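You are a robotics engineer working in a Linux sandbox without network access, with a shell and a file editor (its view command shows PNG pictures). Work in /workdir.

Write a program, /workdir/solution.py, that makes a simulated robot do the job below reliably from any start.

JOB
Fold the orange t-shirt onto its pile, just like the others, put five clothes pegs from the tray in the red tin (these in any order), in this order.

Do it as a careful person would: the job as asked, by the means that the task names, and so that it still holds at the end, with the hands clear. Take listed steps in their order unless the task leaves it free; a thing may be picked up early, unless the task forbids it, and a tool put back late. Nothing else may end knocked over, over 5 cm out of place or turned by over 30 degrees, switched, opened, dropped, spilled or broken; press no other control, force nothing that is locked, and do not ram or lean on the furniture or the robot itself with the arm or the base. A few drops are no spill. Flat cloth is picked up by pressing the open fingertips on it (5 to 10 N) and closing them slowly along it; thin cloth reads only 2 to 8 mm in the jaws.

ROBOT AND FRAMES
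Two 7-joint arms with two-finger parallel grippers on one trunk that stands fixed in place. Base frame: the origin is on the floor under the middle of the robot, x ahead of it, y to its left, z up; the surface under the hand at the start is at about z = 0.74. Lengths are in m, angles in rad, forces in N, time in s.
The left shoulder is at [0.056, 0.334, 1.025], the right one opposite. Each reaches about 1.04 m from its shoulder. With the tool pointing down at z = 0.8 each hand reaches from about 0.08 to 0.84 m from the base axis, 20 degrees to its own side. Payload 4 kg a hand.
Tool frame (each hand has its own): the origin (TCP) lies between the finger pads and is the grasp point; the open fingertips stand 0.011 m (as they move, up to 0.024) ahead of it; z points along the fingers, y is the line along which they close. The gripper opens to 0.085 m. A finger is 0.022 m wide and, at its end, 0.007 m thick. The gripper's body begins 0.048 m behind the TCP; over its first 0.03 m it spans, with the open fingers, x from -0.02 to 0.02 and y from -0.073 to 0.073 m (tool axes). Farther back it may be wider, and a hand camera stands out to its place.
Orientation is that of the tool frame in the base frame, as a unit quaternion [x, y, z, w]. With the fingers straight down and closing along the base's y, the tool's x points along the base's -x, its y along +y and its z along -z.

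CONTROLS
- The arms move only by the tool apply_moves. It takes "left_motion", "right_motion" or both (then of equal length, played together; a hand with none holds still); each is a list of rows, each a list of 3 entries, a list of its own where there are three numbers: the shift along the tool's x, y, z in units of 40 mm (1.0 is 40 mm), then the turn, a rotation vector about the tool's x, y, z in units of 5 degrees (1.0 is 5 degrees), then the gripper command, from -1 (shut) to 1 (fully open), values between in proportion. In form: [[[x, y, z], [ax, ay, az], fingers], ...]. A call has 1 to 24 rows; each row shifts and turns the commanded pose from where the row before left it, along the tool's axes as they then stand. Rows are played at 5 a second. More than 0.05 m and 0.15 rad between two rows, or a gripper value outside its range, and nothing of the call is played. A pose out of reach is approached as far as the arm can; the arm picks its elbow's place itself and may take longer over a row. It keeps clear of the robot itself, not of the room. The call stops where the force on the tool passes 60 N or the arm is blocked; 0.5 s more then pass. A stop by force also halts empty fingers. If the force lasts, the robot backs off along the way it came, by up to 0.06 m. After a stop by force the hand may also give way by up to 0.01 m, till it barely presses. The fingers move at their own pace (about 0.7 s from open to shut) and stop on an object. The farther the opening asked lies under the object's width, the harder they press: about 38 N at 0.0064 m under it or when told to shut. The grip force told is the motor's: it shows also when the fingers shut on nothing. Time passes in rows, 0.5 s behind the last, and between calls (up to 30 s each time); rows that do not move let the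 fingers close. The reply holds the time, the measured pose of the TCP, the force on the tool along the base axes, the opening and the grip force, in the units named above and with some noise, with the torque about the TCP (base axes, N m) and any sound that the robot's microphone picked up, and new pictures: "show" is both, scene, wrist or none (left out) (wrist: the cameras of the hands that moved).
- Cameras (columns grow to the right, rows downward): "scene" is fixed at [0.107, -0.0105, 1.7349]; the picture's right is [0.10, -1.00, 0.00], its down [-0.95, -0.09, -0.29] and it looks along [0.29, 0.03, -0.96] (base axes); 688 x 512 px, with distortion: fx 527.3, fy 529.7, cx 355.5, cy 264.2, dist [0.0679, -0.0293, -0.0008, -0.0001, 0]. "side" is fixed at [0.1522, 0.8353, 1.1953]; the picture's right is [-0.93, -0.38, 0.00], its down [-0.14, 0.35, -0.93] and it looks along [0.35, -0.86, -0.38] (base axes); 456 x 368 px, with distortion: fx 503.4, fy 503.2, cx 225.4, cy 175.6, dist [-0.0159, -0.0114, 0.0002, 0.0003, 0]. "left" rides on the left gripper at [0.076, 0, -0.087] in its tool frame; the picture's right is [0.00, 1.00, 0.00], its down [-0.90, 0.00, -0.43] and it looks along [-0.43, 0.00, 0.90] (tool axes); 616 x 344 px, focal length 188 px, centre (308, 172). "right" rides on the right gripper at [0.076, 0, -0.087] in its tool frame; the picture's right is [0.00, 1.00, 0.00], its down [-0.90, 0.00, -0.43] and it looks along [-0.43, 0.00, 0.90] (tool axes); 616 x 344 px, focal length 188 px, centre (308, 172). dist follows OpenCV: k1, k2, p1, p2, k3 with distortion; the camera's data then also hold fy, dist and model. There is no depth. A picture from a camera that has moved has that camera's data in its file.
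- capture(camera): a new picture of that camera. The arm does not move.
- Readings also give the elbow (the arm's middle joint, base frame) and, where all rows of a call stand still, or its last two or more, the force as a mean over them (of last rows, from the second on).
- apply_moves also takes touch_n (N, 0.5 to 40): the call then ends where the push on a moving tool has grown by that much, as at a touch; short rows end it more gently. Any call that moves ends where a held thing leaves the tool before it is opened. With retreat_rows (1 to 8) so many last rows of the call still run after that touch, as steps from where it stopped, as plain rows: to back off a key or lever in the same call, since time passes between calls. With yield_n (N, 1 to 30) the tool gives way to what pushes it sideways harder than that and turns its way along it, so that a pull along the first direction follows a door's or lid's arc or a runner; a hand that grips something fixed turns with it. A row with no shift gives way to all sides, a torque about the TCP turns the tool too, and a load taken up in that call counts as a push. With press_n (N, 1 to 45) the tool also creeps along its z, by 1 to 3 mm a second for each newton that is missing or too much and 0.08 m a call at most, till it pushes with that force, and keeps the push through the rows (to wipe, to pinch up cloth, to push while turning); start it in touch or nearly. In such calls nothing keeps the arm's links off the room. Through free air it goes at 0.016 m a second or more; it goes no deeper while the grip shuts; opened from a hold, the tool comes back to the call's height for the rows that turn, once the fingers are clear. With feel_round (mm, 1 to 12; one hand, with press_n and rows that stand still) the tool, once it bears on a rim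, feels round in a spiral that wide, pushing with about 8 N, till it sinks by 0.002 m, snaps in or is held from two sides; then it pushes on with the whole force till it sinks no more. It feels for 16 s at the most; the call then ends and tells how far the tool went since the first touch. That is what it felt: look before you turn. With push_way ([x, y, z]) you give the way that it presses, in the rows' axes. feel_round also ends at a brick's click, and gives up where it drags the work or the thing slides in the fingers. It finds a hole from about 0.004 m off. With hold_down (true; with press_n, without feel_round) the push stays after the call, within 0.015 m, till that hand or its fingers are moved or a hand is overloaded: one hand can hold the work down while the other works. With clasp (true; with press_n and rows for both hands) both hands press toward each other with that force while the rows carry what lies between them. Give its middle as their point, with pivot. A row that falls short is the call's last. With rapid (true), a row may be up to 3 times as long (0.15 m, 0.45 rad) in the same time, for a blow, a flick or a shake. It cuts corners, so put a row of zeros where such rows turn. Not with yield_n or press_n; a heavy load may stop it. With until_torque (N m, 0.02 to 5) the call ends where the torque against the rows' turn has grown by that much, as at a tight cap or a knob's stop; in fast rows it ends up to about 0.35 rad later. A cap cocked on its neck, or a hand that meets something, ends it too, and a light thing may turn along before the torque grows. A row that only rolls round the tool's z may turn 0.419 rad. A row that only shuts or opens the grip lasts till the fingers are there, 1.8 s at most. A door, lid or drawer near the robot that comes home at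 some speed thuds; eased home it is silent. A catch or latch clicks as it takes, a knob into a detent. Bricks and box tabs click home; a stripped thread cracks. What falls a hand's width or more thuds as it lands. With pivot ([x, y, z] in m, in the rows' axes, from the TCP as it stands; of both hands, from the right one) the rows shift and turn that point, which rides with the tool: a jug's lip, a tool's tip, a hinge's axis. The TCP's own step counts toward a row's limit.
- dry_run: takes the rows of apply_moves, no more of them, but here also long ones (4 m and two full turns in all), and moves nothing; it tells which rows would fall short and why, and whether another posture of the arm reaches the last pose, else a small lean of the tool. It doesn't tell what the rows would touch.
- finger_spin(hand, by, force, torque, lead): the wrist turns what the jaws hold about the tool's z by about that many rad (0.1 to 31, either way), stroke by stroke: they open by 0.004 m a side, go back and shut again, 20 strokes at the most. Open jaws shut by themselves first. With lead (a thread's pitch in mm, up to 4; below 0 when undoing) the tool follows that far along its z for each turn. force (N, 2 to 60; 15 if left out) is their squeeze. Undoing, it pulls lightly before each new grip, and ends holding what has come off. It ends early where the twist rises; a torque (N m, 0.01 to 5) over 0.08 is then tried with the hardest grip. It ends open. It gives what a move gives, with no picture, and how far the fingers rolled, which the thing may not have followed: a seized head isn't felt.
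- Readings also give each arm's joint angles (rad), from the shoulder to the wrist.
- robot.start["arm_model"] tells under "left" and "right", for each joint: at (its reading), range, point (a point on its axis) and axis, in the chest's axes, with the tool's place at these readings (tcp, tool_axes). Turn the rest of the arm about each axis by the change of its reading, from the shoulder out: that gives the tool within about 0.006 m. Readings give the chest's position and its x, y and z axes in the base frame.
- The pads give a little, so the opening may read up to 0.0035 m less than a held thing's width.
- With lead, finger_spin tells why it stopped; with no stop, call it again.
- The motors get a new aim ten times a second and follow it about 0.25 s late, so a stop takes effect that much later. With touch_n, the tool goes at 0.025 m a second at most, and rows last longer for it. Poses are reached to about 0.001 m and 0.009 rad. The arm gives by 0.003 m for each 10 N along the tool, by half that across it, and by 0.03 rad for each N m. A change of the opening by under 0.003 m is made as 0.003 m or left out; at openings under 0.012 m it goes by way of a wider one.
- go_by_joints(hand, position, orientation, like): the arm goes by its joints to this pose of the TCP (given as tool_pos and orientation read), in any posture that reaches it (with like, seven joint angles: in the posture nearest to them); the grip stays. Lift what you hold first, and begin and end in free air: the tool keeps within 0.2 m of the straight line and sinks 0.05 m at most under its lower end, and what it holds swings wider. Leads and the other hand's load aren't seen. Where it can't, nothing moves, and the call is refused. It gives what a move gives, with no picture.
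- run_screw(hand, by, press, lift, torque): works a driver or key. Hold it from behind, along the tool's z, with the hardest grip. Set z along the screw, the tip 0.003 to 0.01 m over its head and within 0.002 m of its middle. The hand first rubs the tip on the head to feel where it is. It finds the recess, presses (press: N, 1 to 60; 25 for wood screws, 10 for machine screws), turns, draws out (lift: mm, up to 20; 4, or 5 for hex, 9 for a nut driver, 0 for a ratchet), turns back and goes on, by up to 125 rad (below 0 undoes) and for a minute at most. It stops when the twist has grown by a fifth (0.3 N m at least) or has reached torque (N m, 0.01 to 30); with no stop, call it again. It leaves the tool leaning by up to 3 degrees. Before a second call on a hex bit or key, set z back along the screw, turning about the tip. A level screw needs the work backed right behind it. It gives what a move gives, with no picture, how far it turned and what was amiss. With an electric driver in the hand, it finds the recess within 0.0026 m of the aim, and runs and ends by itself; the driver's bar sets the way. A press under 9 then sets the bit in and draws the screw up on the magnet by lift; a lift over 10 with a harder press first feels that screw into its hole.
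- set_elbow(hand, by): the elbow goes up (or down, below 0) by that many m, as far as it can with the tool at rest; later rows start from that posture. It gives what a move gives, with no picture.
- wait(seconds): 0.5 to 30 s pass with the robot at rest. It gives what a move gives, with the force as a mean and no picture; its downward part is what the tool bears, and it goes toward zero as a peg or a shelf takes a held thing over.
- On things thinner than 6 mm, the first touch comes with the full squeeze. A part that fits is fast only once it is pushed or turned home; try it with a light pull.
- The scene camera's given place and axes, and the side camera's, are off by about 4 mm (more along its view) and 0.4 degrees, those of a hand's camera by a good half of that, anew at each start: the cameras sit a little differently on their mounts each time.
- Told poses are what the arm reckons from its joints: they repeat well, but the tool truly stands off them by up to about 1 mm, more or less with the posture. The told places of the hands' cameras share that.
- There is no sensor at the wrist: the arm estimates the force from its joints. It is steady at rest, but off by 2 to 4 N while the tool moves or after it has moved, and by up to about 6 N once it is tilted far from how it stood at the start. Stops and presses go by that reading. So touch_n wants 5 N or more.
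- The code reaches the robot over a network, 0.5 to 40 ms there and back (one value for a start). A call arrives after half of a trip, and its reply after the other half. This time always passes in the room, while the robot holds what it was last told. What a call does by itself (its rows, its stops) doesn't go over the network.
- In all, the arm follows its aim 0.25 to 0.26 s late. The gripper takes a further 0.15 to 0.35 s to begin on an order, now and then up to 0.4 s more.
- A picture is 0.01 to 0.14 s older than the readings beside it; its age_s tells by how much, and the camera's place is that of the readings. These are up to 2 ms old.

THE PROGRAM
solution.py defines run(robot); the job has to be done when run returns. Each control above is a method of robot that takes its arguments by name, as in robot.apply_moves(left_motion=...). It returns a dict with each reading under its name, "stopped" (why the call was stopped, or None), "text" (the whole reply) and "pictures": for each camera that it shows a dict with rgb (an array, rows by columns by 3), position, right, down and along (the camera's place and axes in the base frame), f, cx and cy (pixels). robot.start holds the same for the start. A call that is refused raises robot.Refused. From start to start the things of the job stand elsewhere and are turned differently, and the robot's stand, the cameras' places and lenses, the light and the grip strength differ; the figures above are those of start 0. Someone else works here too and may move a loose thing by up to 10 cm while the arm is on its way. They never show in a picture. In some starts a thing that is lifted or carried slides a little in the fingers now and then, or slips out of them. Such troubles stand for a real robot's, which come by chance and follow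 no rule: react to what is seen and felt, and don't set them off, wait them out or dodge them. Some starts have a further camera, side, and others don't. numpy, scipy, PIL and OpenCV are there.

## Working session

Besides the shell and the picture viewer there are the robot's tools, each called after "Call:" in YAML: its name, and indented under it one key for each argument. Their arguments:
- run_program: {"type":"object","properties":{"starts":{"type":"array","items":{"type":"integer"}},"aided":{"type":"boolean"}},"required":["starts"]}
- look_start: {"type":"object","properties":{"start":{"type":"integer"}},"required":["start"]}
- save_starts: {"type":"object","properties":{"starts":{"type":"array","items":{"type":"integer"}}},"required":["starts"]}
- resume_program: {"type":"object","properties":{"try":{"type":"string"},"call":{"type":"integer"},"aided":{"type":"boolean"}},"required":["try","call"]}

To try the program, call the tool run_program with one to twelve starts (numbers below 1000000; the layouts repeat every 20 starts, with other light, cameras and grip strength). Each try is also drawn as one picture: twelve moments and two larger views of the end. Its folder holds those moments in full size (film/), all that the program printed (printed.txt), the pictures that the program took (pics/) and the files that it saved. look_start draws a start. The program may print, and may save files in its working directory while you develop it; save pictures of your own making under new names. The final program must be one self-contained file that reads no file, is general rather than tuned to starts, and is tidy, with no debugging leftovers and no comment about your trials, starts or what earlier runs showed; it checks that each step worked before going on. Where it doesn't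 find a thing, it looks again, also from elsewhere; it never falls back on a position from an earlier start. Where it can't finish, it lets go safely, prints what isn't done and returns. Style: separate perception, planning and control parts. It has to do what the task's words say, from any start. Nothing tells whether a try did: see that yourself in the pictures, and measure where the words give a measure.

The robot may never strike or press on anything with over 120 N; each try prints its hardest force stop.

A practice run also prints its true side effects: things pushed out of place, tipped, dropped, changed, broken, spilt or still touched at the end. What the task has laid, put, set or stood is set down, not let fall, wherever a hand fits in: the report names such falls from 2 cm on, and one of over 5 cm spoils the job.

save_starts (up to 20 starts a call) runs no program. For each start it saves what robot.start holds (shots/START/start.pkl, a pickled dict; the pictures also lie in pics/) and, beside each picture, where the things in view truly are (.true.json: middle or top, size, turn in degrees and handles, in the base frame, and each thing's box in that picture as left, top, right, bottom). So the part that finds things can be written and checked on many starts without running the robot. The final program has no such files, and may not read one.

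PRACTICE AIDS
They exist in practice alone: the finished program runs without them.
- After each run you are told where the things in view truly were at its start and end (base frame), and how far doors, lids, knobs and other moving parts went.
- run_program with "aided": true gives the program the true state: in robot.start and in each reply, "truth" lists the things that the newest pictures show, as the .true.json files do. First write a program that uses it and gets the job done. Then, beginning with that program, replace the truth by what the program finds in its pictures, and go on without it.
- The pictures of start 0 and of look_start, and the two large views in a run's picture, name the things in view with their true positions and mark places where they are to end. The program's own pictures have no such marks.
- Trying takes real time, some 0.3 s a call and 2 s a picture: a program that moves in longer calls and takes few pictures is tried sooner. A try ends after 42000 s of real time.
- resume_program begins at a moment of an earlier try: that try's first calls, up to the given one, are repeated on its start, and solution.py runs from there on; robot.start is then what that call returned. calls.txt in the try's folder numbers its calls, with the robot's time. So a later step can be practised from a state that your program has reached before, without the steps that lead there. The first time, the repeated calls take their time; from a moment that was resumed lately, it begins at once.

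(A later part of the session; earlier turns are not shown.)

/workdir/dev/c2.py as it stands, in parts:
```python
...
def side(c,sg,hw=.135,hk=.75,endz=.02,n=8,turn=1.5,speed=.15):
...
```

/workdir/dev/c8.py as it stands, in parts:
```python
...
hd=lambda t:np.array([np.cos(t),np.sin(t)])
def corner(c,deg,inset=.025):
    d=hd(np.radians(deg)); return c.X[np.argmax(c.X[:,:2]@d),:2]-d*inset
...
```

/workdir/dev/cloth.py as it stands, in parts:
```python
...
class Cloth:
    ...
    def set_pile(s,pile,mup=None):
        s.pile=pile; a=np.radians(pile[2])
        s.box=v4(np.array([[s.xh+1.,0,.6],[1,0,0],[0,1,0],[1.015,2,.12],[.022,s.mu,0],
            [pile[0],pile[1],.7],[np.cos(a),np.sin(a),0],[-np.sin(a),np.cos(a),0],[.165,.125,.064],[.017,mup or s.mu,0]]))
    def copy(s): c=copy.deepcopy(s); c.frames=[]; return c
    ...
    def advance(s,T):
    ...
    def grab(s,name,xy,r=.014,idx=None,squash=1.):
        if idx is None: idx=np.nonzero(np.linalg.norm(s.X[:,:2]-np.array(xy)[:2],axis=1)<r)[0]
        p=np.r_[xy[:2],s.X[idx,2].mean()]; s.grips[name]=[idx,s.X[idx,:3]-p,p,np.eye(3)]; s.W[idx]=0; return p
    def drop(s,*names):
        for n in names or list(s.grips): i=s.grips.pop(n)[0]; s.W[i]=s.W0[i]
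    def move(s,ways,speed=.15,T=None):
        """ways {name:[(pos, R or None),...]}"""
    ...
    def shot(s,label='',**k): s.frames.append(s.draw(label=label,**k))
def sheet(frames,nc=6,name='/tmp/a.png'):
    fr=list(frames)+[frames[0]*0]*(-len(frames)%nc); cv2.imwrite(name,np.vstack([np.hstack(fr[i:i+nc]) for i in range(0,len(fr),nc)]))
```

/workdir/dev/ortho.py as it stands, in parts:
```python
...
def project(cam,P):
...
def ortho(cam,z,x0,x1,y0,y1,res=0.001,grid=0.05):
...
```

View /tmp/a.png

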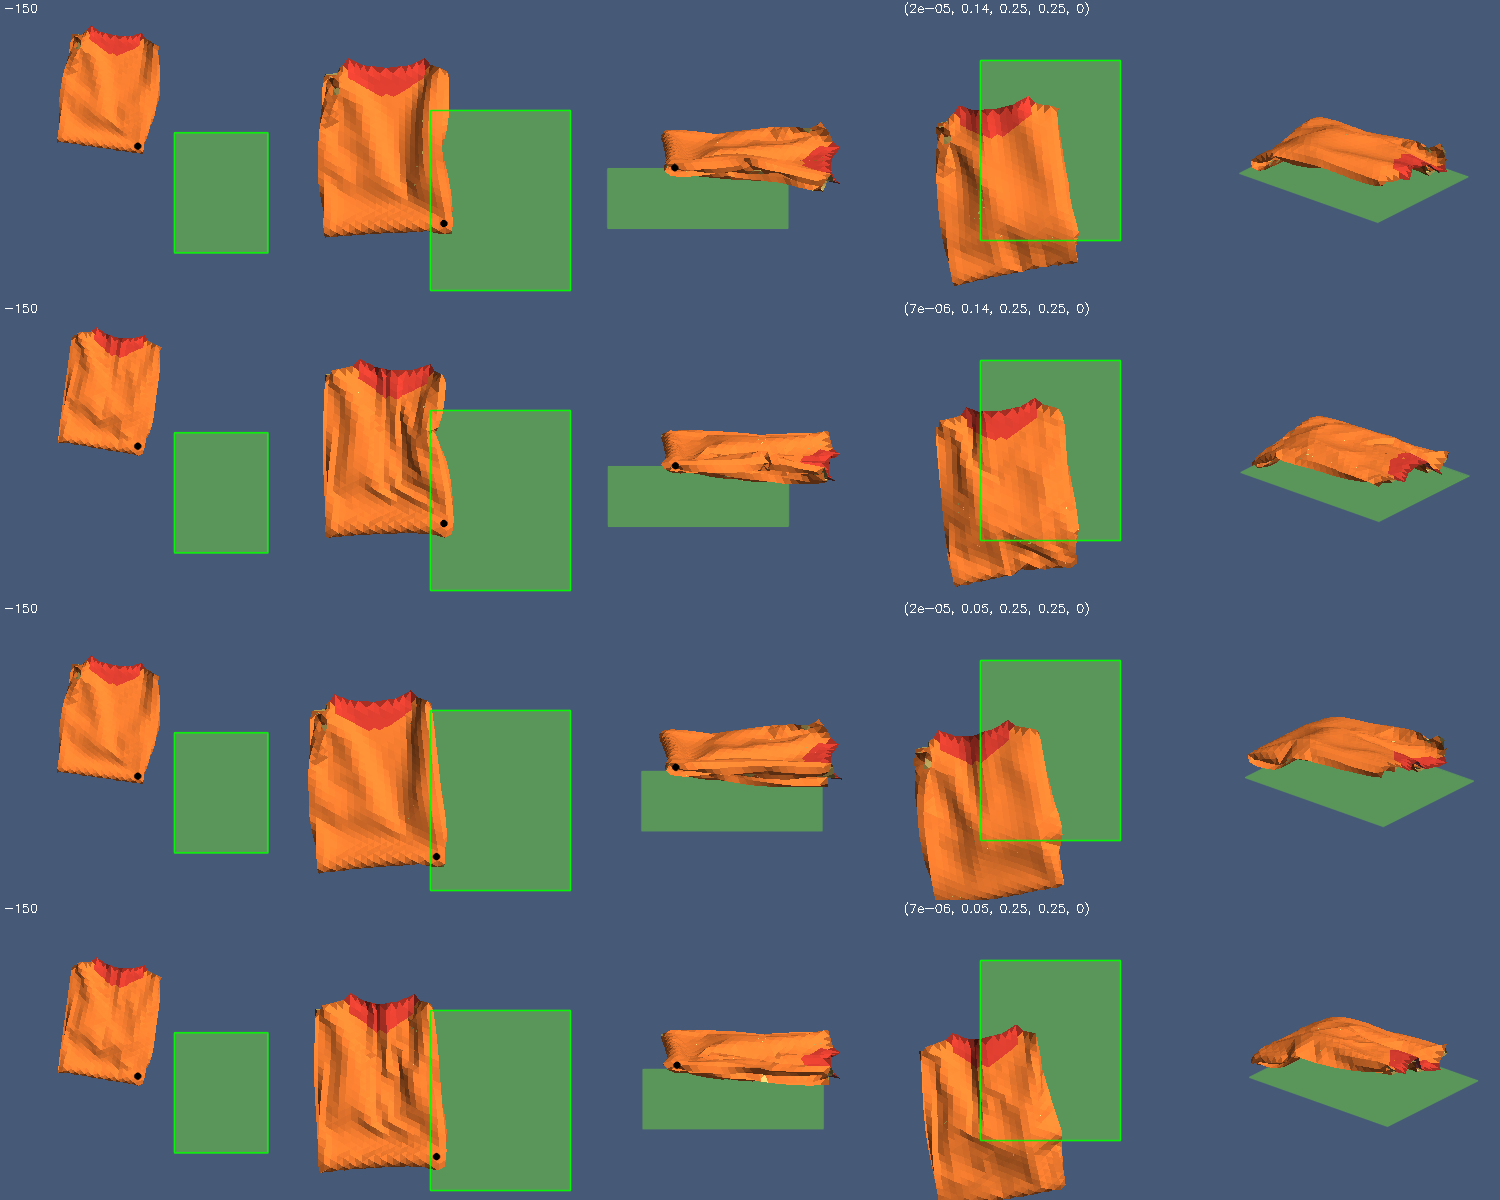

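```bash
cd /workdir/dev && cat > c9.py <<'E'
from c8 import *
def hemfold(c,hk=.7,n=8,uf=.345):
    ways={}
    for h,sg in (('l',1),('r',-1)):
        p=c.grab(h,np.array([c.xh+.02,c.yc+sg*.115])); r=uf-.02
        ways[h]=[([c.xh+uf-r*np.cos(np.pi*k/n),p[1],.745+hk*r*np.sin(np.pi*k/n)+.03*k/n],ry(1.5*k/n)) for k in range(1,n+1)]
    c.move(ways); c.drop(); c.advance(.4)
def mk2(D):
    c=pickle.load(open(f'strip_{D}.pkl','rb')); hemfold(c); pickle.dump(c.copy(),open(f'hem_{D}.pkl','wb'))
def rot(ax,a): return Rot.from_rotvec(np.r_[ax,0]*a).as_matrix()
def job(a):
    D,kind,z,back=a
    c=pickle.load(open(f'{kind}_{D}.pkl','rb')); px,py,_=c.pile
    end=np.array([px-.155,py-.115]); h1=np.radians(-142); d=hd(h1); entry=end-d*.42
    if kind=='packet':
        q=corner(c,40); p=c.grab('r',q,r=.018); h0=np.radians(38); ctr=c.X[:,:2].mean(0)
        tilt=lambda h,a: rot(hd(h-np.pi/2),a)
        top=q-hd(h0)*.1
        c.move({'r':[(np.r_[q,.85],tilt(h0,.5)),(np.r_[top,z],tilt(h0,1.))]})
        c.shot(az=90,el=10,span=.6)
        c.move({'r':[(np.r_[top+(entry-d*back-top)*f,z],rz(-np.pi*f)@tilt(h0,1.)) for f in (.33,.66,1)]})
        Rend=rz(-np.pi)
    c.shot(az=90,el=10,span=.6)
    c.move({'r':[(np.r_[entry+d*.02,.82],Rend)]}); c.shot(span=.7,ctr=(px+.3,py+.2,.8))
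    c.move({'r':[np.r_[entry+d*.08,.795],np.r_[end,.795]]})
    c.drop(); c.advance(.5); c.shot(span=.6,ctr=(px,py,.8),label=str(a)); c.shot(az=130,el=25,span=.6)
    return c.frames
if __name__=='__main__':
  with Pool(2) as p:
    p.map(mk2,[2e-5,7e-6])
    sheet(sum(p.map(job,eval(sys.argv[1])),[]),5)
E
time python3 c9.py "[(D,'packet',z,b) for z,b in ((1.2,.25),(1.0,.15)) for D in (2e-5,7e-6)]"
```

```text
real	0m38.569s
user	1m15.511s
sys	0m0.603s
```

View /tmp/a.png

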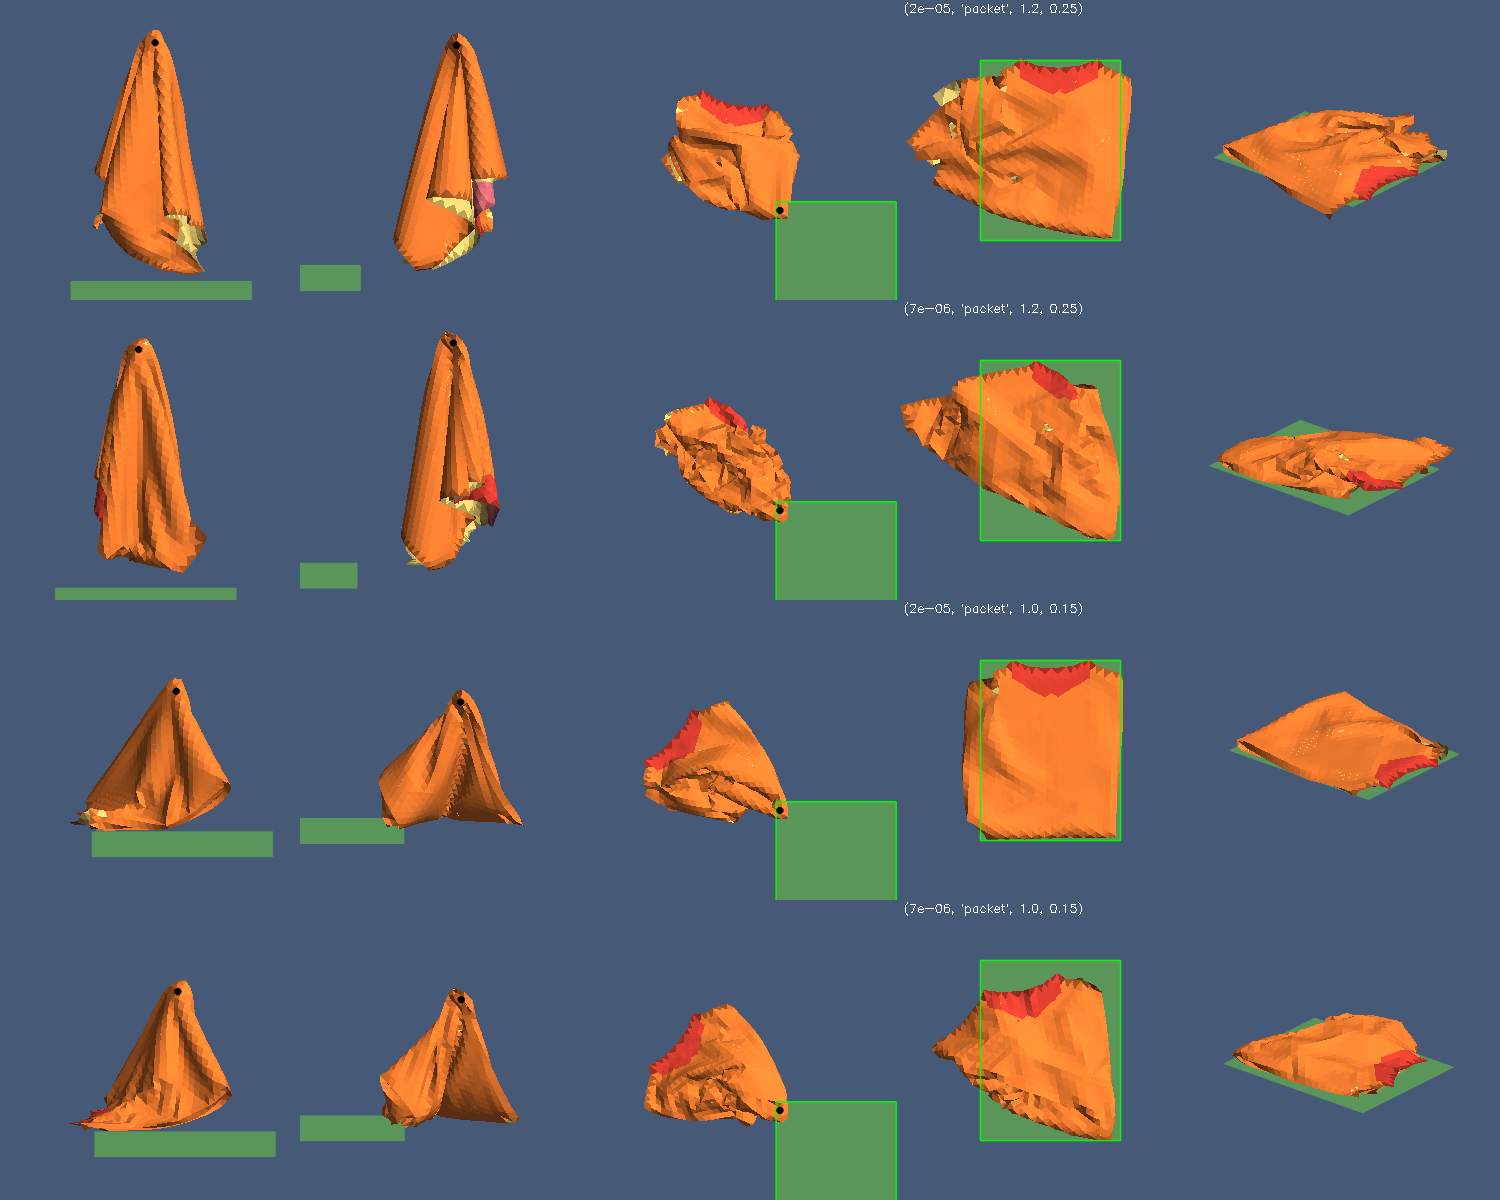

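```bash
cd /workdir/dev && cat > c10.py <<'E'
from c9 import *
def job(a):
    D,kind,par=a
    if kind=='spin':
        c=pickle.load(open(f'packet_{D}.pkl','rb')); c.set_pile((.4,-1.5,0)); c.shot(span=.6)
        ang,z=par
        A=c.grab('r',corner(c,ang),r=.018); B=c.grab('l',corner(c,ang+180),r=.018); m=(A+B)/2
        def W(p,fs): return [(m*[1,1,0]+rz(-np.pi*f)@(p-m)+[.12*f,0,z],rz(-np.pi*f)) for f in fs]
        c.move({'r':W(A,np.arange(0,7)/12),'l':W(B,np.arange(0,7)/12)}); c.shot(span=.6); c.shot(span=.6,az=90,el=25)
        c.move({'r':W(A,np.arange(7,13)/12),'l':W(B,np.arange(7,13)/12)})
    else:
        c=pickle.load(open(f'hem_{D}.pkl','rb')); c.set_pile((.4,-1.5,0)); c.shot(span=.6)
        x0=c.X[:,0].min(); ps={}
        for h,x in (('l',x0+.03),('r',x0+.30)): ps[h]=c.grab(h,np.array([x,c.X[abs(c.X[:,0]-x)<.02,1].max()-.02]),r=.018)
        W={h:[(p*[1,1,0]+[0,y,.75+z],rx(t)) for y,z,t in par] for h,p in ps.items()}; n=len(par)//2
        c.move({h:w[:n] for h,w in W.items()}); c.shot(span=.6,az=0,el=10);c.shot(span=.6,az=90,el=25); c.move({h:w[n:] for h,w in W.items()})
    c.drop(); c.advance(.5); c.shot(span=.6,label=str(a)); c.shot(az=130,el=25,span=.6)
    return c.frames
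roll=[(-.03,.05,.5),(-.12,.1,1),(-.25,.12,1.5),(-.38,.12,1.5),(-.46,.08,1.5),(-.51,.025,1.5)]
hang=[(0,.1,.5),(-.02,.2,1),(-.03,.25,1.5),(-.13,.22,1.5),(-.24,.13,1.5),(-.31,.025,1.5)]
if __name__=='__main__':
  with Pool(2) as p:
    sheet(sum(p.map(job,eval(sys.argv[1])),[]),5)
E
time python3 c10.py "[(D,k,q) for k,q in (('spin',(40,.755)),('flip',roll),('flip',hang)) for D in (2e-5,7e-6)]"; python3 -c "
import cv2;a=cv2.imread('/tmp/a.png');cv2.imwrite('/tmp/a.jpg',cv2.resize(a,None,fx=.75,fy=.75,interpolation=cv2.INTER_AREA))"
```

```text
real	0m19.221s
user	0m37.260s
sys	0m0.325s
```

View /tmp/a.jpg

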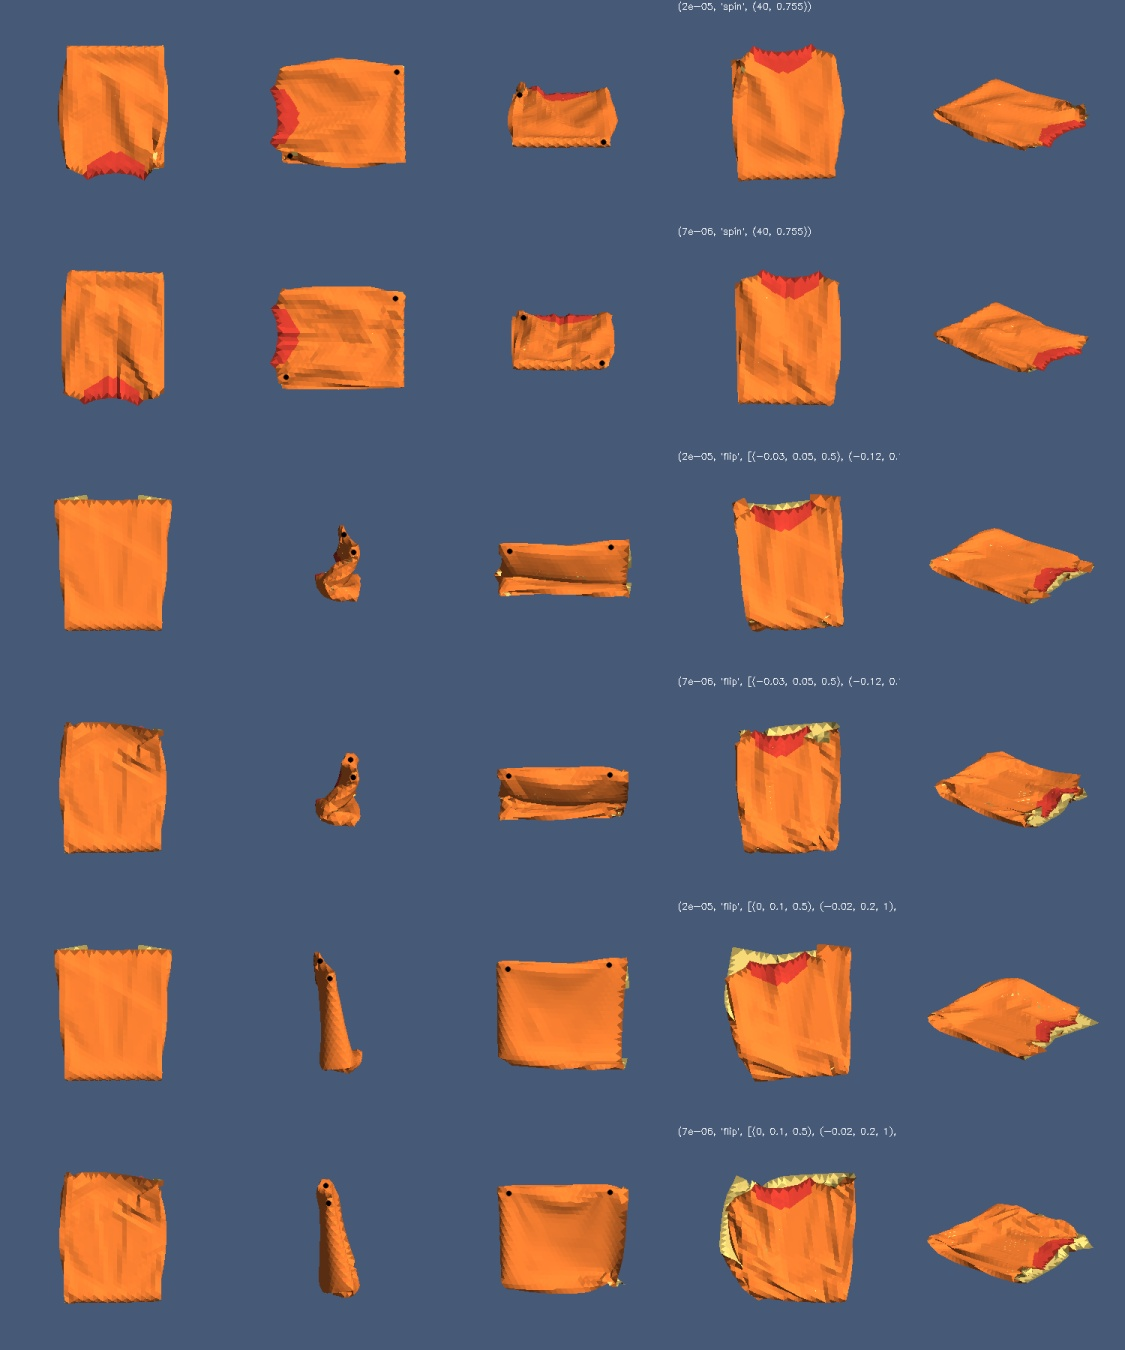

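```bash
cd /workdir/dev && cat > c11.py <<'E'
from c9 import *
SH=np.array([.06,.33])
def job(a):
    D,pile,yc,steer,rmax=a
    c=pickle.load(open(f'packet_{D}.pkl','rb')); c.set_pile(pile); c.X[:,1]+=yc+.2; c.Xb=None; px,py,pyaw=pile
    A=c.grab('r',corner(c,40),r=.018); B=c.grab('l',corner(c,220),r=.018); m=(A+B)[:2]/2; l=np.linalg.norm((A-B)[:2])/2; t0=np.arctan2(*(A-B)[1::-1])
    Q=rz(np.radians(pyaw))[:2,:2]; P=np.array([px,py]); end=P+Q@[-.157,-.117]; E=P+Q@[.19,.135-steer]; t1=t0-np.pi+np.radians(pyaw)
    te=t1
    while np.linalg.norm(E-2*l*hd(te)-SH)>rmax: te+=.01
    ce=E-l*hd(te); W={'l':[],'r':[]}
    for f in np.arange(0,13)/12:
        t=t0+(te-t0)*f; g=np.array([np.sin(f*np.pi/2),f*f]); ctr=m+(ce-m)*g
        W['r'].append((np.r_[ctr+l*hd(t),.757+.04*np.clip((f-.6)/.25,0,1)],rz(t-t0))); W['l'].append((np.r_[ctr-l*hd(t),.757],rz(t-t0)))
    c.move({h:w[:7] for h,w in W.items()}); c.shot(span=.9,ctr=(.65,-.45,.8)); c.move({h:w[7:] for h,w in W.items()}); c.drop('l'); c.shot(span=.9,ctr=(.65,-.45,.8),label='%.0f'%np.degrees(te-t1))
    mid=(E+end)/2+np.array([.6,-.8])*steer/2
    c.move({'r':[(np.r_[mid,.795],rz(t1-t0+.3*(te-t1)))]}); c.shot(span=.6,ctr=(px+.1,py+.1,.8)); c.move({'r':[(np.r_[end,.795],rz(t1-t0))]})
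    c.drop(); c.advance(.5); c.shot(span=.6,ctr=(px,py,.8),label=str(a)); c.shot(az=130,el=25,span=.6)
    return c.frames
if __name__=='__main__':
  with Pool(2) as p:
    sheet(sum(p.map(job,eval(sys.argv[1])),[]),5)
E
time python3 c11.py "[(D,p,yc,s,.95) for p,yc,s in (((.473,-.662,3),-.2,.03),((.536,-.751,5),-.25,.05)) for D in (2e-5,7e-6)]"; python3 -c "
import cv2;a=cv2.imread('/tmp/a.png');cv2.imwrite('/tmp/a.jpg',cv2.resize(a,None,fx=.8,fy=.8,interpolation=cv2.INTER_AREA))"
```

```text
real	0m26.319s
user	0m50.754s
sys	0m0.601s
```

View /tmp/a.jpg

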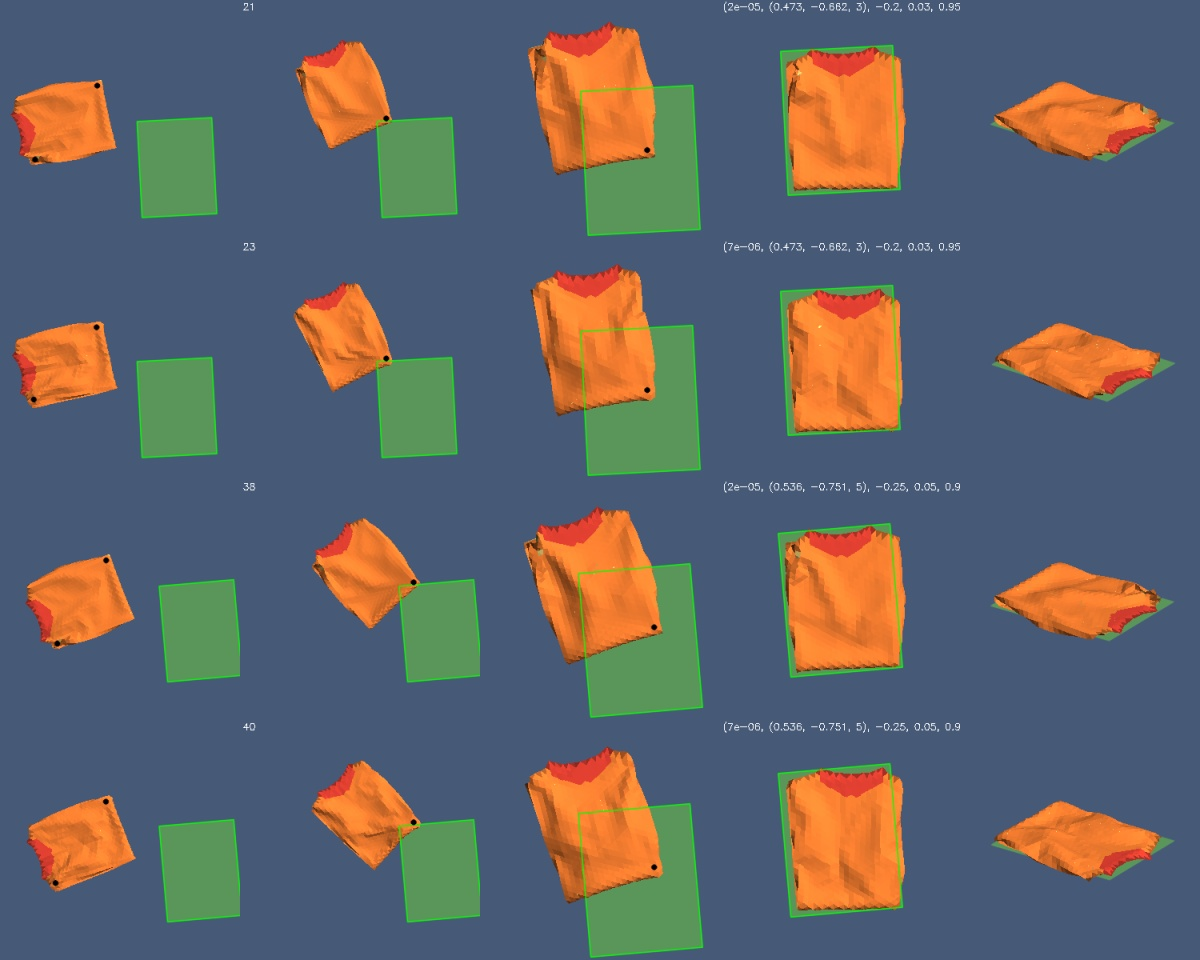

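```bash
cd /workdir && cat > /tmp/v.py <<'E'
import sys,pickle,glob,cv2,numpy as np
sys.path.insert(0,'dev')
from ortho import ortho
P={0:(.473,-.662),3:(.536,-.751),6:(.561,-.604),8:(.446,-.543),10:(.413,-.602),14:(.548,-.688),17:(.503,-.753),18:(.507,-.592),19:(.52,-.666)}
out=[]
for s in [0,3,6,10]:
    d=pickle.load(open(f'runs/005_start{s}/snap_01_close.pkl','rb')); x,y=P[s]
    out.append(ortho(d['right'],.779,x-.25,x+.25,y-.2,y+.2,.00125,.05))
a=np.hstack([o[:400,:320] for o in out])
raw=[pickle.load(open(f'runs/005_start{s}/snap_0{k}.pkl','rb'))[c]['rgb'][...,::-1] for s,k,c in ((0,'0_survey','right'),(6,'0_survey','right'),(3,'0_survey','left'),(10,'1_close','left'))]
b=np.vstack([np.hstack(raw[:2]),np.hstack(raw[2:])]); b=np.pad(b,((0,0),(0,a.shape[1]-b.shape[1]),(0,0)))
cv2.imwrite('/tmp/a.jpg',np.vstack([a,b]))
E
python3 /tmp/v.py
```

```text
(no output)
```

View /tmp/a.jpg

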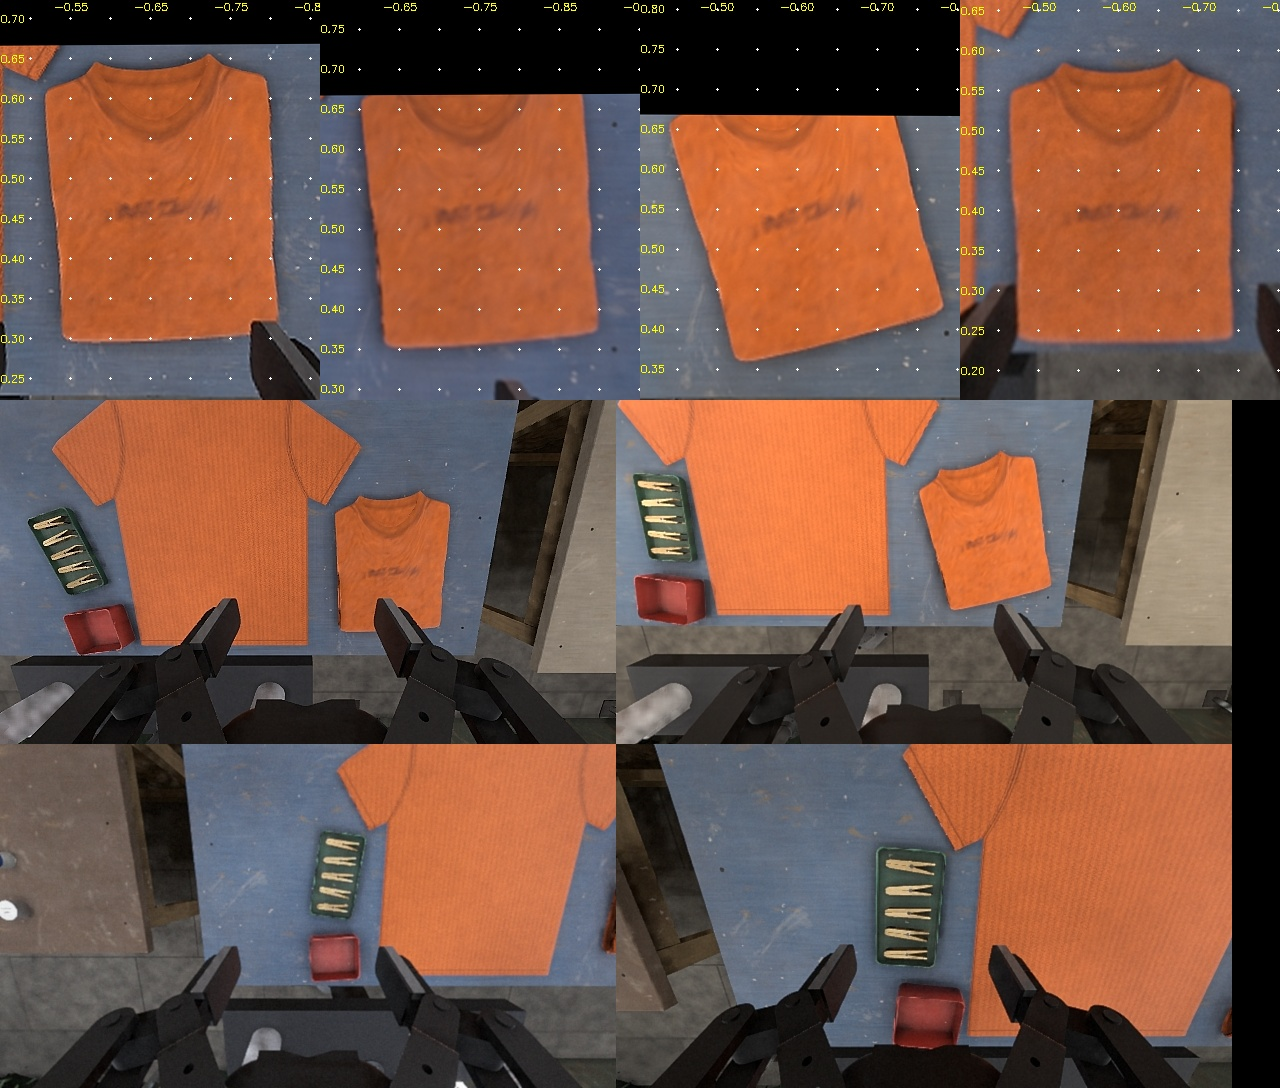

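```bash
cd /workdir && python3 - <<'E'
import json,glob,pickle,cv2,numpy as np,sys
sys.path.insert(0,'dev')
from ortho import project
for s in (0,6,14):
    for f in sorted(glob.glob(f'runs/005_start{s}/pics/*right.true.json'))[-1:]+glob.glob(f'shots/{s}/pics/*side.true.json'):
        for t in json.load(open(f))['things']:
            if 'folded' in t['name']: print(s,t)
for s in range(20):
    st=pickle.load(open(f'shots/{s}/start.pkl','rb'))
    T={}
    for f in glob.glob(f'shots/{s}/pics/*.true.json'):
        for t in json.load(open(f))['things']: T[t['name']]=t
    line='%2d'%s
    for c in ('left','right'):
        cam=st['pictures'][c]; hsv=cv2.cvtColor(cv2.GaussianBlur(cam['rgb'],(0,0),1),cv2.COLOR_RGB2HSV_FULL).astype(float)
        h=(hsv[...,0]*360/256+180)%360-180; S=hsv[...,1]/255; V=hsv[...,2]
        m=(h>8)&(h<35)&(S>.5)&(V>100)
        if m.sum()>3000: line+=' %s or h%s s%s v%s'%(c[0],np.percentile(h[m],[2,50,98]).round(),np.percentile(S[m],[2,50,98]).round(2),np.percentile(V[m],[2,50]).round())
        if c=='left' and 'red tin' in T:
            u,v=project(cam,np.array(T['red tin']['middle'])+[0.03,0,0]); 
            if 0<u<616 and 0<v<290: line+=' TIN %.0f %.2f %.0f'%(h[int(v),int(u)],S[int(v),int(u)],V[int(v),int(u)])
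    print(line)
E
```

```text
Traceback (most recent call last):
  File "<stdin>", line 20, in <module>
KeyError: 'middle'
```

```bash
cd /workdir && python3 - <<'E'
import json,glob,pickle,cv2,numpy as np,sys
sys.path.insert(0,'dev')
from ortho import project
seen=set()
for f in sorted(glob.glob('shots/*/pics/*.true.json')):
    for t in json.load(open(f))['things']:
        if t['name'] not in seen or ('folded' in t['name'] and '/6/' in f or '/14/' in f and 'folded' in t['name']): seen.add(t['name']); print(f[6:8],t)
E
```

```text
0/ {'name': 'orange t-shirt', 'centre': [0.6, -0.2, 0.742], 'corners': [[0.773, -0.572, 0.742], [0.773, 0.172, 0.742], [0.233, 0.049, 0.742], [0.233, -0.449, 0.742]], 'top_z': 0.747, 'own_corners': [[0.233, -0.449, 0.742], [0.233, 0.049, 0.742], [0.782, 0.162, 0.741], [0.783, -0.562, 0.741]], 'lies_open': 1.0, 'neck': [0.913, -0.2, 0.742], 'box': [0, 0, 212, 282]}
0/ {'name': 'clothes peg', 'centre': [0.431, 0.167, 0.752], 'size': [0.08, 0.018, 0.016], 'yaw': -70.0, 'tilt': 0, 'foot_top_z': [0.744, 0.76], 'box': [152, 55, 208, 86]}
0/ {'name': 'peg tin', 'top': [0.295, 0.132, 0.744], 'size': [0.124, 0.114], 'yaw': -82.0}
0/ {'name': 'tray', 'centre': [0.507, 0.19, 0.748], 'size': [0.115, 0.215, 0.016], 'yaw': -73.0, 'tilt': 0, 'foot_top_z': [0.74, 0.756], 'box': [139, 37, 263, 183]}
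0/ {'name': 'red tin', 'centre': [0.295, 0.132, 0.762], 'size': [0.13, 0.12, 0.045], 'yaw': -82.0, 'tilt': 0, 'foot_top_z': [0.74, 0.785], 'box': [74, 0, 182, 14]}
```

```bash
cd /workdir && grep -il folded -r shots runs | head -8; grep -h -i folded runs/005_start6/log.txt runs/005_start6/printed.txt 2>/dev/null | cut -c1-400 | head -5; python3 - <<'E'
import json,glob,pickle,cv2,numpy as np,sys
sys.path.insert(0,'dev')
from ortho import project
for s in range(20):
    st=pickle.load(open(f'shots/{s}/start.pkl','rb'))
    T={}
    for f in glob.glob(f'shots/{s}/pics/*.true.json'):
        for t in json.load(open(f))['things']: T[t['name']]=t
    line='%2d'%s
    for c in ('left','right'):
        cam=st['pictures'][c]; hsv=cv2.cvtColor(cv2.GaussianBlur(cam['rgb'],(0,0),1),cv2.COLOR_RGB2HSV_FULL).astype(float)
        h=(hsv[...,0]*360/256+180)%360-180; S=hsv[...,1]/255; V=hsv[...,2]
        m=(h>8)&(h<35)&(S>.5)&(V>100)
        if m.sum()>3000: line+=' %s or h%s s%s v%s'%(c[0],np.percentile(h[m],[2,50,98]).round(),np.percentile(S[m],[2,50,98]).round(2),np.percentile(V[m],[2,50]).round())
        if c=='left' and 'red tin' in T:
            u,v=project(cam,np.array(T['red tin']['centre'])+[0.03,0,0]); 
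            if 0<u<616 and 0<v<290: line+=' TIN %.0f %.2f %.0f'%(h[int(v),int(u)],S[int(v),int(u)],V[int(v),int(u)])
    print(line)
E
```

```text
runs/005_start17/printed.txt
runs/005_start14/printed.txt
runs/005_start6/printed.txt
runs/005_start19/printed.txt
runs/005_start18/printed.txt
runs/003_start8/printed.txt
runs/005_start3/printed.txt
runs/005_start10/printed.txt
   truth {'name': 'folded orange t-shirt', 'centre': [0.561, -0.604, 0.769], 'size': [0.286, 0.372, 0.02], 'yaw': -75.0, 'tilt': 0, 'foot_top_z': [0.76, 0.779]}
   truth {'name': 'folded orange t-shirt', 'centre': [0.558, -0.611, 0.75], 'size': [0.286, 0.372, 0.02], 'yaw': -78.0, 'tilt': 0, 'foot_top_z': [0.74, 0.76]}
   truth {'name': 'folded orange t-shirt', 'centre': [0.561, -0.604, 0.769], 'size': [0.286, 0.372, 0.02], 'yaw': -75.0, 'tilt': 0, 'foot_top_z': [0.76, 0.779]}
   truth {'name': 'folded orange t-shirt', 'centre': [0.558, -0.611, 0.75], 'size': [0.286, 0.372, 0.02], 'yaw': -78.0, 'tilt': 0, 'foot_top_z': [0.74, 0.76]}
 0 l or h[18. 18. 20.] s[0.56 0.64 0.69] v[187. 211.] r or h[17. 18. 20.] s[0.58 0.71 0.73] v[157. 178.]
 1 l or h[17. 18. 20.] s[0.57 0.66 0.71] v[190. 220.] TIN 3 0.49 172 r or h[17. 18. 20.] s[0.62 0.73 0.75] v[169. 204.]
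 2 l or h[17. 18. 20.] s[0.56 0.64 0.68] v[214. 234.] TIN 0 0.45 188 r or h[17. 20. 20.] s[0.55 0.69 0.71] v[164. 184.]
 3 l or h[17. 18. 20.] s[0.53 0.63 0.68] v[187. 207.] TIN 1 0.47 168 r or h[14. 18. 18.] s[0.53 0.67 0.69] v[167. 193.]
 4 l or h[15. 18. 20.] s[0.58 0.66 0.71] v[172. 189.] TIN 1 0.50 159 r or h[15. 18. 20.] s[0.56 0.7  0.73] v[185. 244.]
 5 l or h[17. 20. 21.] s[0.57 0.65 0.7 ] v[215. 243.] r or h[15. 18. 20.] s[0.61 0.71 0.73] v[194. 234.]
 6 l or h[20. 25. 28.] s[0.51 0.6  0.67] v[230. 254.] TIN 4 0.50 222 r or h[18. 20. 21.] s[0.58 0.7  0.74] v[181. 230.]
 7 l or h[17. 20. 21.] s[0.55 0.64 0.69] v[191. 221.] TIN 1 0.47 176 r or h[18. 21. 21.] s[0.57 0.69 0.71] v[176. 208.]
 8 l or h[18. 20. 21.] s[0.56 0.62 0.69] v[212. 251.] r or h[18. 21. 21.] s[0.56 0.7  0.73] v[161. 199.]
 9 l or h[18. 20. 21.] s[0.59 0.67 0.72] v[177. 194.] TIN 4 0.51 167 r or h[18. 20. 21.] s[0.6  0.73 0.74] v[168. 200.]
10 l or h[17. 18. 20.] s[0.58 0.66 0.71] v[177. 203.] TIN 3 0.49 165 r or h[15. 18. 20.] s[0.6  0.71 0.73] v[160. 182.]
11 l or h[17. 18. 20.] s[0.56 0.64 0.69] v[193. 215.] TIN 3 0.50 177 r or h[15. 18. 20.] s[0.58 0.7  0.73] v[174. 204.]
12 l or h[17. 20. 24.] s[0.51 0.65 0.71] v[115. 255.] TIN 6 0.59 221 r or h[18. 21. 22.] s[0.54 0.68 0.7 ] v[193. 222.]
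13 l or h[15. 18. 20.] s[0.51 0.59 0.65] v[198. 226.] r or h[17. 20. 20.] s[0.53 0.66 0.68] v[168. 197.]
14 l or h[18. 20. 21.] s[0.54 0.63 0.69] v[181. 211.] TIN 3 0.46 166 r or h[17. 20. 21.] s[0.57 0.68 0.72] v[167. 199.]
15 l or h[18. 20. 21.] s[0.58 0.66 0.71] v[169. 201.] TIN 6 0.52 166 r or h[18. 20. 21.] s[0.59 0.72 0.74] v[147. 171.]
16 l or h[15. 17. 18.] s[0.54 0.63 0.69] v[159. 176.] TIN -1 0.48 146 r or h[15. 18. 18.] s[0.56 0.7  0.72] v[157. 177.]
17 l or h[17. 18. 20.] s[0.57 0.69 0.73] v[172. 240.] TIN 6 0.60 198 r or h[17. 20. 20.] s[0.63 0.75 0.77] v[179. 226.]
18 l or h[15. 18. 20.] s[0.51 0.6  0.66] v[159. 180.] TIN -1 0.42 138 r or h[15. 18. 20.] s[0.55 0.68 0.71] v[151. 172.]
19 l or h[17. 18. 20.] s[0.58 0.66 0.71] v[182. 216.] TIN 3 0.49 179 r or h[17. 20. 20.] s[0.56 0.69 0.72] v[169. 210.]
```

```bash
mkdir -p /workdir/src && cd /workdir/src && cat > a_head.py <<'E'
"""Fold the orange t-shirt onto its pile, then put the five clothes pegs from the tray in the red tin."""
from dataclasses import dataclass, replace

import cv2
import numpy as np
from scipy import ndimage
from scipy.spatial.transform import Rotation

HANDS = ('left', 'right')
UP = np.array([0., 0., 1.])
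TABLE = 0.74        # height of the work surface
WIDE = 0.085        # widest opening of a gripper
TIP = 0.024         # the shut fingertips, ahead of the TCP
LAYER = 0.0035      # what one ply of loose cloth adds to a stack


class Failed(Exception):
    """A step could not be completed."""


# ======================================================================== geometry

def heading(deg):
    return np.array([np.cos(np.radians(deg)), np.sin(np.radians(deg)), 0.])


def azimuth(v):
    return np.degrees(np.arctan2(v[1], v[0]))


def wrap(deg, period=360.):
    return (deg + period / 2) % period - period / 2


def turn(axis, deg):
    return Rotation.from_rotvec(np.radians(deg) * np.asarray(axis) / np.linalg.norm(axis)).as_matrix()


def raised(point, z):
    return np.array([point[0], point[1], z])


def tool_axes(facing, lean=0., toward=None):
    """Fingers down, camera on the side `facing`; then the fingers lean to `toward` (or to `facing`)."""
    x = heading(facing)
    upright = np.column_stack([x, np.cross(x, UP), -UP])
    return turn(np.cross(heading(facing if toward is None else toward), UP), lean) @ upright


@dataclass
class Frame:
    """A frame on the table: u runs along `yaw`, v to the left of it."""
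    origin: np.ndarray
    yaw: float

    def at(self, u, v, z=TABLE):
        return raised(self.origin + u * heading(self.yaw) + v * heading(self.yaw + 90), z)

    def local(self, points):
        offset = np.asarray(points)[..., :2] - self.origin[:2]
        return offset @ heading(self.yaw)[:2], offset @ heading(self.yaw + 90)[:2]

E
cat > b_see.py <<'E'

# ======================================================================== perception

def project(picture, points):
    """Pixel coordinates of base-frame points in a hand camera's picture."""
    ray = points - np.asarray(picture['position'])
    depth = np.maximum(ray @ picture['along'], 1e-6)
    return (picture['f'] * (ray @ picture['right']) / depth + picture['cx'] - .5,
            picture['f'] * (ray @ picture['down']) / depth + picture['cy'] - .5)


def colours(picture):
    """Hue (degrees, -180 to 180), saturation, value and warmth (red against blue) of each pixel."""
    rgb = cv2.GaussianBlur(picture['rgb'].astype(np.float32) / 255, (0, 0), .6)
    hue, saturation, value = cv2.split(cv2.cvtColor(rgb, cv2.COLOR_RGB2HSV))
    return wrap(hue), saturation, value, (rgb[..., 0] - rgb[..., 2]) / (rgb[..., 0] + rgb[..., 2] + .02)


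def grown(mask, pixels):
    return ndimage.binary_dilation(mask, iterations=pixels)


def orange_pixels(picture):
    """Where the picture shows orange cloth, and where the robot itself may hide it."""
    hue, saturation, value, warmth = colours(picture)
    core = ndimage.binary_opening((hue > 11) & (hue < 34) & (saturation > .48) & (value > .3))
    orange = grown(core, 2) & (warmth > .2) & (hue > 7)
    grey = ndimage.binary_opening((saturation < .17) | (value < .25), iterations=3)
    return orange, grown(grey, 3) & ~orange


class TopView:
    """The orange cloth on a level plane, merged from pictures."""
    STEP = .002
    X = np.arange(.05, 1.25, STEP)
    Y = np.arange(-1.15, .55, STEP)

    def __init__(self, pictures, z):
        self.grid = np.stack(np.broadcast_arrays(self.X[:, None], self.Y[None, :], z), axis=-1)
        votes, weights = 0., 0.
        for picture in pictures:
            column, row = (a.astype(np.float32) for a in project(picture, self.grid))
            orange, hidden = orange_pixels(picture)
            ray = self.grid - np.asarray(picture['position'])
            weight = cv2.remap((~hidden).astype(np.float32), column, row, cv2.INTER_LINEAR) > .99
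            weight = weight * (ray[..., 2] / np.sum(ray ** 2, axis=-1)) ** 4
            votes = votes + weight * cv2.remap(orange.astype(np.float32), column, row, cv2.INTER_LINEAR)
            weights = weights + weight
        self.seen = weights > 0
        self.cloth = ndimage.binary_fill_holes(votes > .5 * weights)

    def pieces(self):
        """The points of each piece of cloth, largest first; pieces that barely touch are told apart."""
        cores, count = ndimage.label(ndimage.distance_transform_edt(self.cloth) * self.STEP > .05)
        distance, nearest = ndimage.distance_transform_edt(cores == 0, return_indices=True)
        labels = cores[tuple(nearest)] * (self.cloth & (distance * self.STEP < .1))
        pieces = []
        for k in range(1, count + 1):
            parts, _ = ndimage.label(ndimage.binary_opening(labels == k, iterations=2))
            pieces.append(self.grid[parts == parts[cores == k][0]])
        return sorted(pieces, key=len, reverse=True)

    def piece_near(self, point):
        pieces = self.pieces()
        return min(pieces, key=lambda p: np.linalg.norm((p.mean(0) - point)[:2])) if pieces else None


class Outline:
    """A mirror-symmetric piece of cloth in its own frame, whose u runs along the mirror line."""

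    def __init__(self, points, yaw, spread=30.):
        self.points = points
        self.area = len(points) * TopView.STEP ** 2
        centre = points.mean(0)
        for steps in (np.arange(-spread, spread + 1, 2.), np.arange(-2, 2.1, .25)):
            yaw = min(yaw + steps, key=lambda a: self._lopsidedness(Frame(centre, a)))
        u, v = Frame(centre, yaw).local(points)
        (u0, u1), (v0, v1) = np.percentile(u, [.1, 99.9]), np.percentile(v, [.1, 99.9])
        self.frame = Frame(Frame(centre, yaw).at((u0 + u1) / 2, (v0 + v1) / 2), yaw)
        self.length, self.width = u1 - u0, v1 - v0
        self.u, self.v = self.frame.local(points)

    def _lopsidedness(self, frame):
        u, v = frame.local(self.points[::3])
        band = ((u - u.min()) / .02).astype(int)
        return np.sum(np.bincount(band, v) ** 2 / np.maximum(np.bincount(band), 1))

    def side(self, sign, u, reach=.015):
        """How far the left (+1) or right (-1) edge lies from the mirror line at u."""
        near = np.abs(self.u - u) < reach
        return np.percentile(sign * self.v[near], 99.5) if near.any() else self.width / 2

    def end(self, sign, v, reach=.01):
        """The u of the far (+1) or near (-1) end at v."""
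        near = np.abs(self.v - v) < reach
        return sign * (np.percentile(sign * self.u[near], 99.7) if near.any() else self.length / 2)

    def extreme(self, deg):
        """The (u, v) of the outermost point in the direction deg of the own frame."""
        outermost = np.argsort(self.u * heading(deg)[0] + self.v * heading(deg)[1])[-6:]
        return self.u[outermost].mean(), self.v[outermost].mean()

E
cat > /tmp/t.py <<'E'
import pickle,glob,time
exec(open('/workdir/src/a_head.py').read()+open('/workdir/src/b_see.py').read())
P={0:(.473,-.662,3),3:(.536,-.751,5),6:(.561,-.604,15),8:(.446,-.543,3),10:(.413,-.602,1),14:(.548,-.688,10),17:(.503,-.753,7),18:(.507,-.592,1),19:(.52,-.666,-1)}
ims=[]
for s in (0,3,6,10,14,17,18,19):
    d=pickle.load(open(f'/workdir/runs/005_start{s}/snap_00_survey.pkl','rb')); t=time.time()
    tv=TopView([d['right']],.775); p=tv.piece_near(np.array([.5,-.65,0])); o=Outline(p,0)
    print(s,P[s],o.frame.origin.round(3),o.frame.yaw,round(o.length,3),round(o.width,3),round(time.time()-t,2))
    tv=TopView([d['right'],d['left']],.745); im=np.dstack([tv.seen*80]*3).astype('u1')
    for k,p in enumerate(tv.pieces()):
        im[np.round((p[:,0]-.05)/.002).astype(int),np.round((p[:,1]+1.15)/.002).astype(int)]=[(0,128,255),(0,255,0),(255,0,0)][k%3]
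    ims.append(cv2.resize(im[::-1,::-1],None,fx=.4,fy=.4))
cv2.imwrite('/tmp/a.png',np.vstack([np.hstack(ims[:4]),np.hstack(ims[4:])]))
for s in (0,2,5,9,11,12):
    d=pickle.load(open(glob.glob(f'/workdir/runs/006_start{s}/snap_*_end.pkl')[0],'rb'))
    p=TopView([d['right']],.747).pieces()[0]
    print(s,[round(p[abs(p[:,0]-x)<.01,1].max()+.2,3) for x in (.27,.35,.45,.55,.65,.75,.85)],p[:,0].max().round(3),p[:,1].min().round(3))
E
python3 /tmp/t.py
```

```text
0 (0.473, -0.662, 3) [ 0.477 -0.645  0.74 ] -31.25 0.404 0.341 0.2
3 (0.536, -0.751, 5) [ 0.53 -0.75  0.74] 3.0 0.348 0.282 0.16
6 (0.561, -0.604, 15) [ 0.555 -0.61   0.74 ] 15.25 0.349 0.278 0.16
10 (0.413, -0.602, 1) [ 0.408 -0.592  0.74 ] -14.5 0.379 0.313 0.17
14 (0.548, -0.688, 10) [ 0.547 -0.688  0.74 ] 9.0 0.348 0.279 0.16
17 (0.503, -0.753, 7) [ 0.5   -0.746  0.74 ] 9.25 0.349 0.284 0.16
18 (0.507, -0.592, 1) [ 0.501 -0.592  0.74 ] 0.25 0.35 0.276 0.16
19 (0.52, -0.666, -1) [ 0.517 -0.663  0.74 ] -1.5 0.35 0.281 0.16
0 [np.float64(0.104), np.float64(0.114), np.float64(0.122), np.float64(0.122), np.float64(0.124), np.float64(0.126), np.float64(0.122)] 0.936 -0.58
2 [np.float64(0.128), np.float64(0.12), np.float64(0.13), np.float64(0.128), np.float64(0.13), np.float64(0.128), np.float64(0.128)] 0.924 -0.572
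5 [np.float64(0.112), np.float64(0.122), np.float64(0.13), np.float64(0.126), np.float64(0.124), np.float64(0.124), np.float64(0.124)] 0.93 -0.574
9 [np.float64(0.108), np.float64(0.114), np.float64(0.124), np.float64(0.128), np.float64(0.126), np.float64(0.126), np.float64(0.126)] 0.93 -0.574
11 [np.float64(0.128), np.float64(0.134), np.float64(0.136), np.float64(0.134), np.float64(0.134), np.float64(0.132), np.float64(0.128)] 0.93 -0.57
12 [np.float64(0.128), np.float64(0.132), np.float64(0.128), np.float64(0.13), np.float64(0.132), np.float64(0.134), np.float64(0.13)] 0.922 -0.57
```

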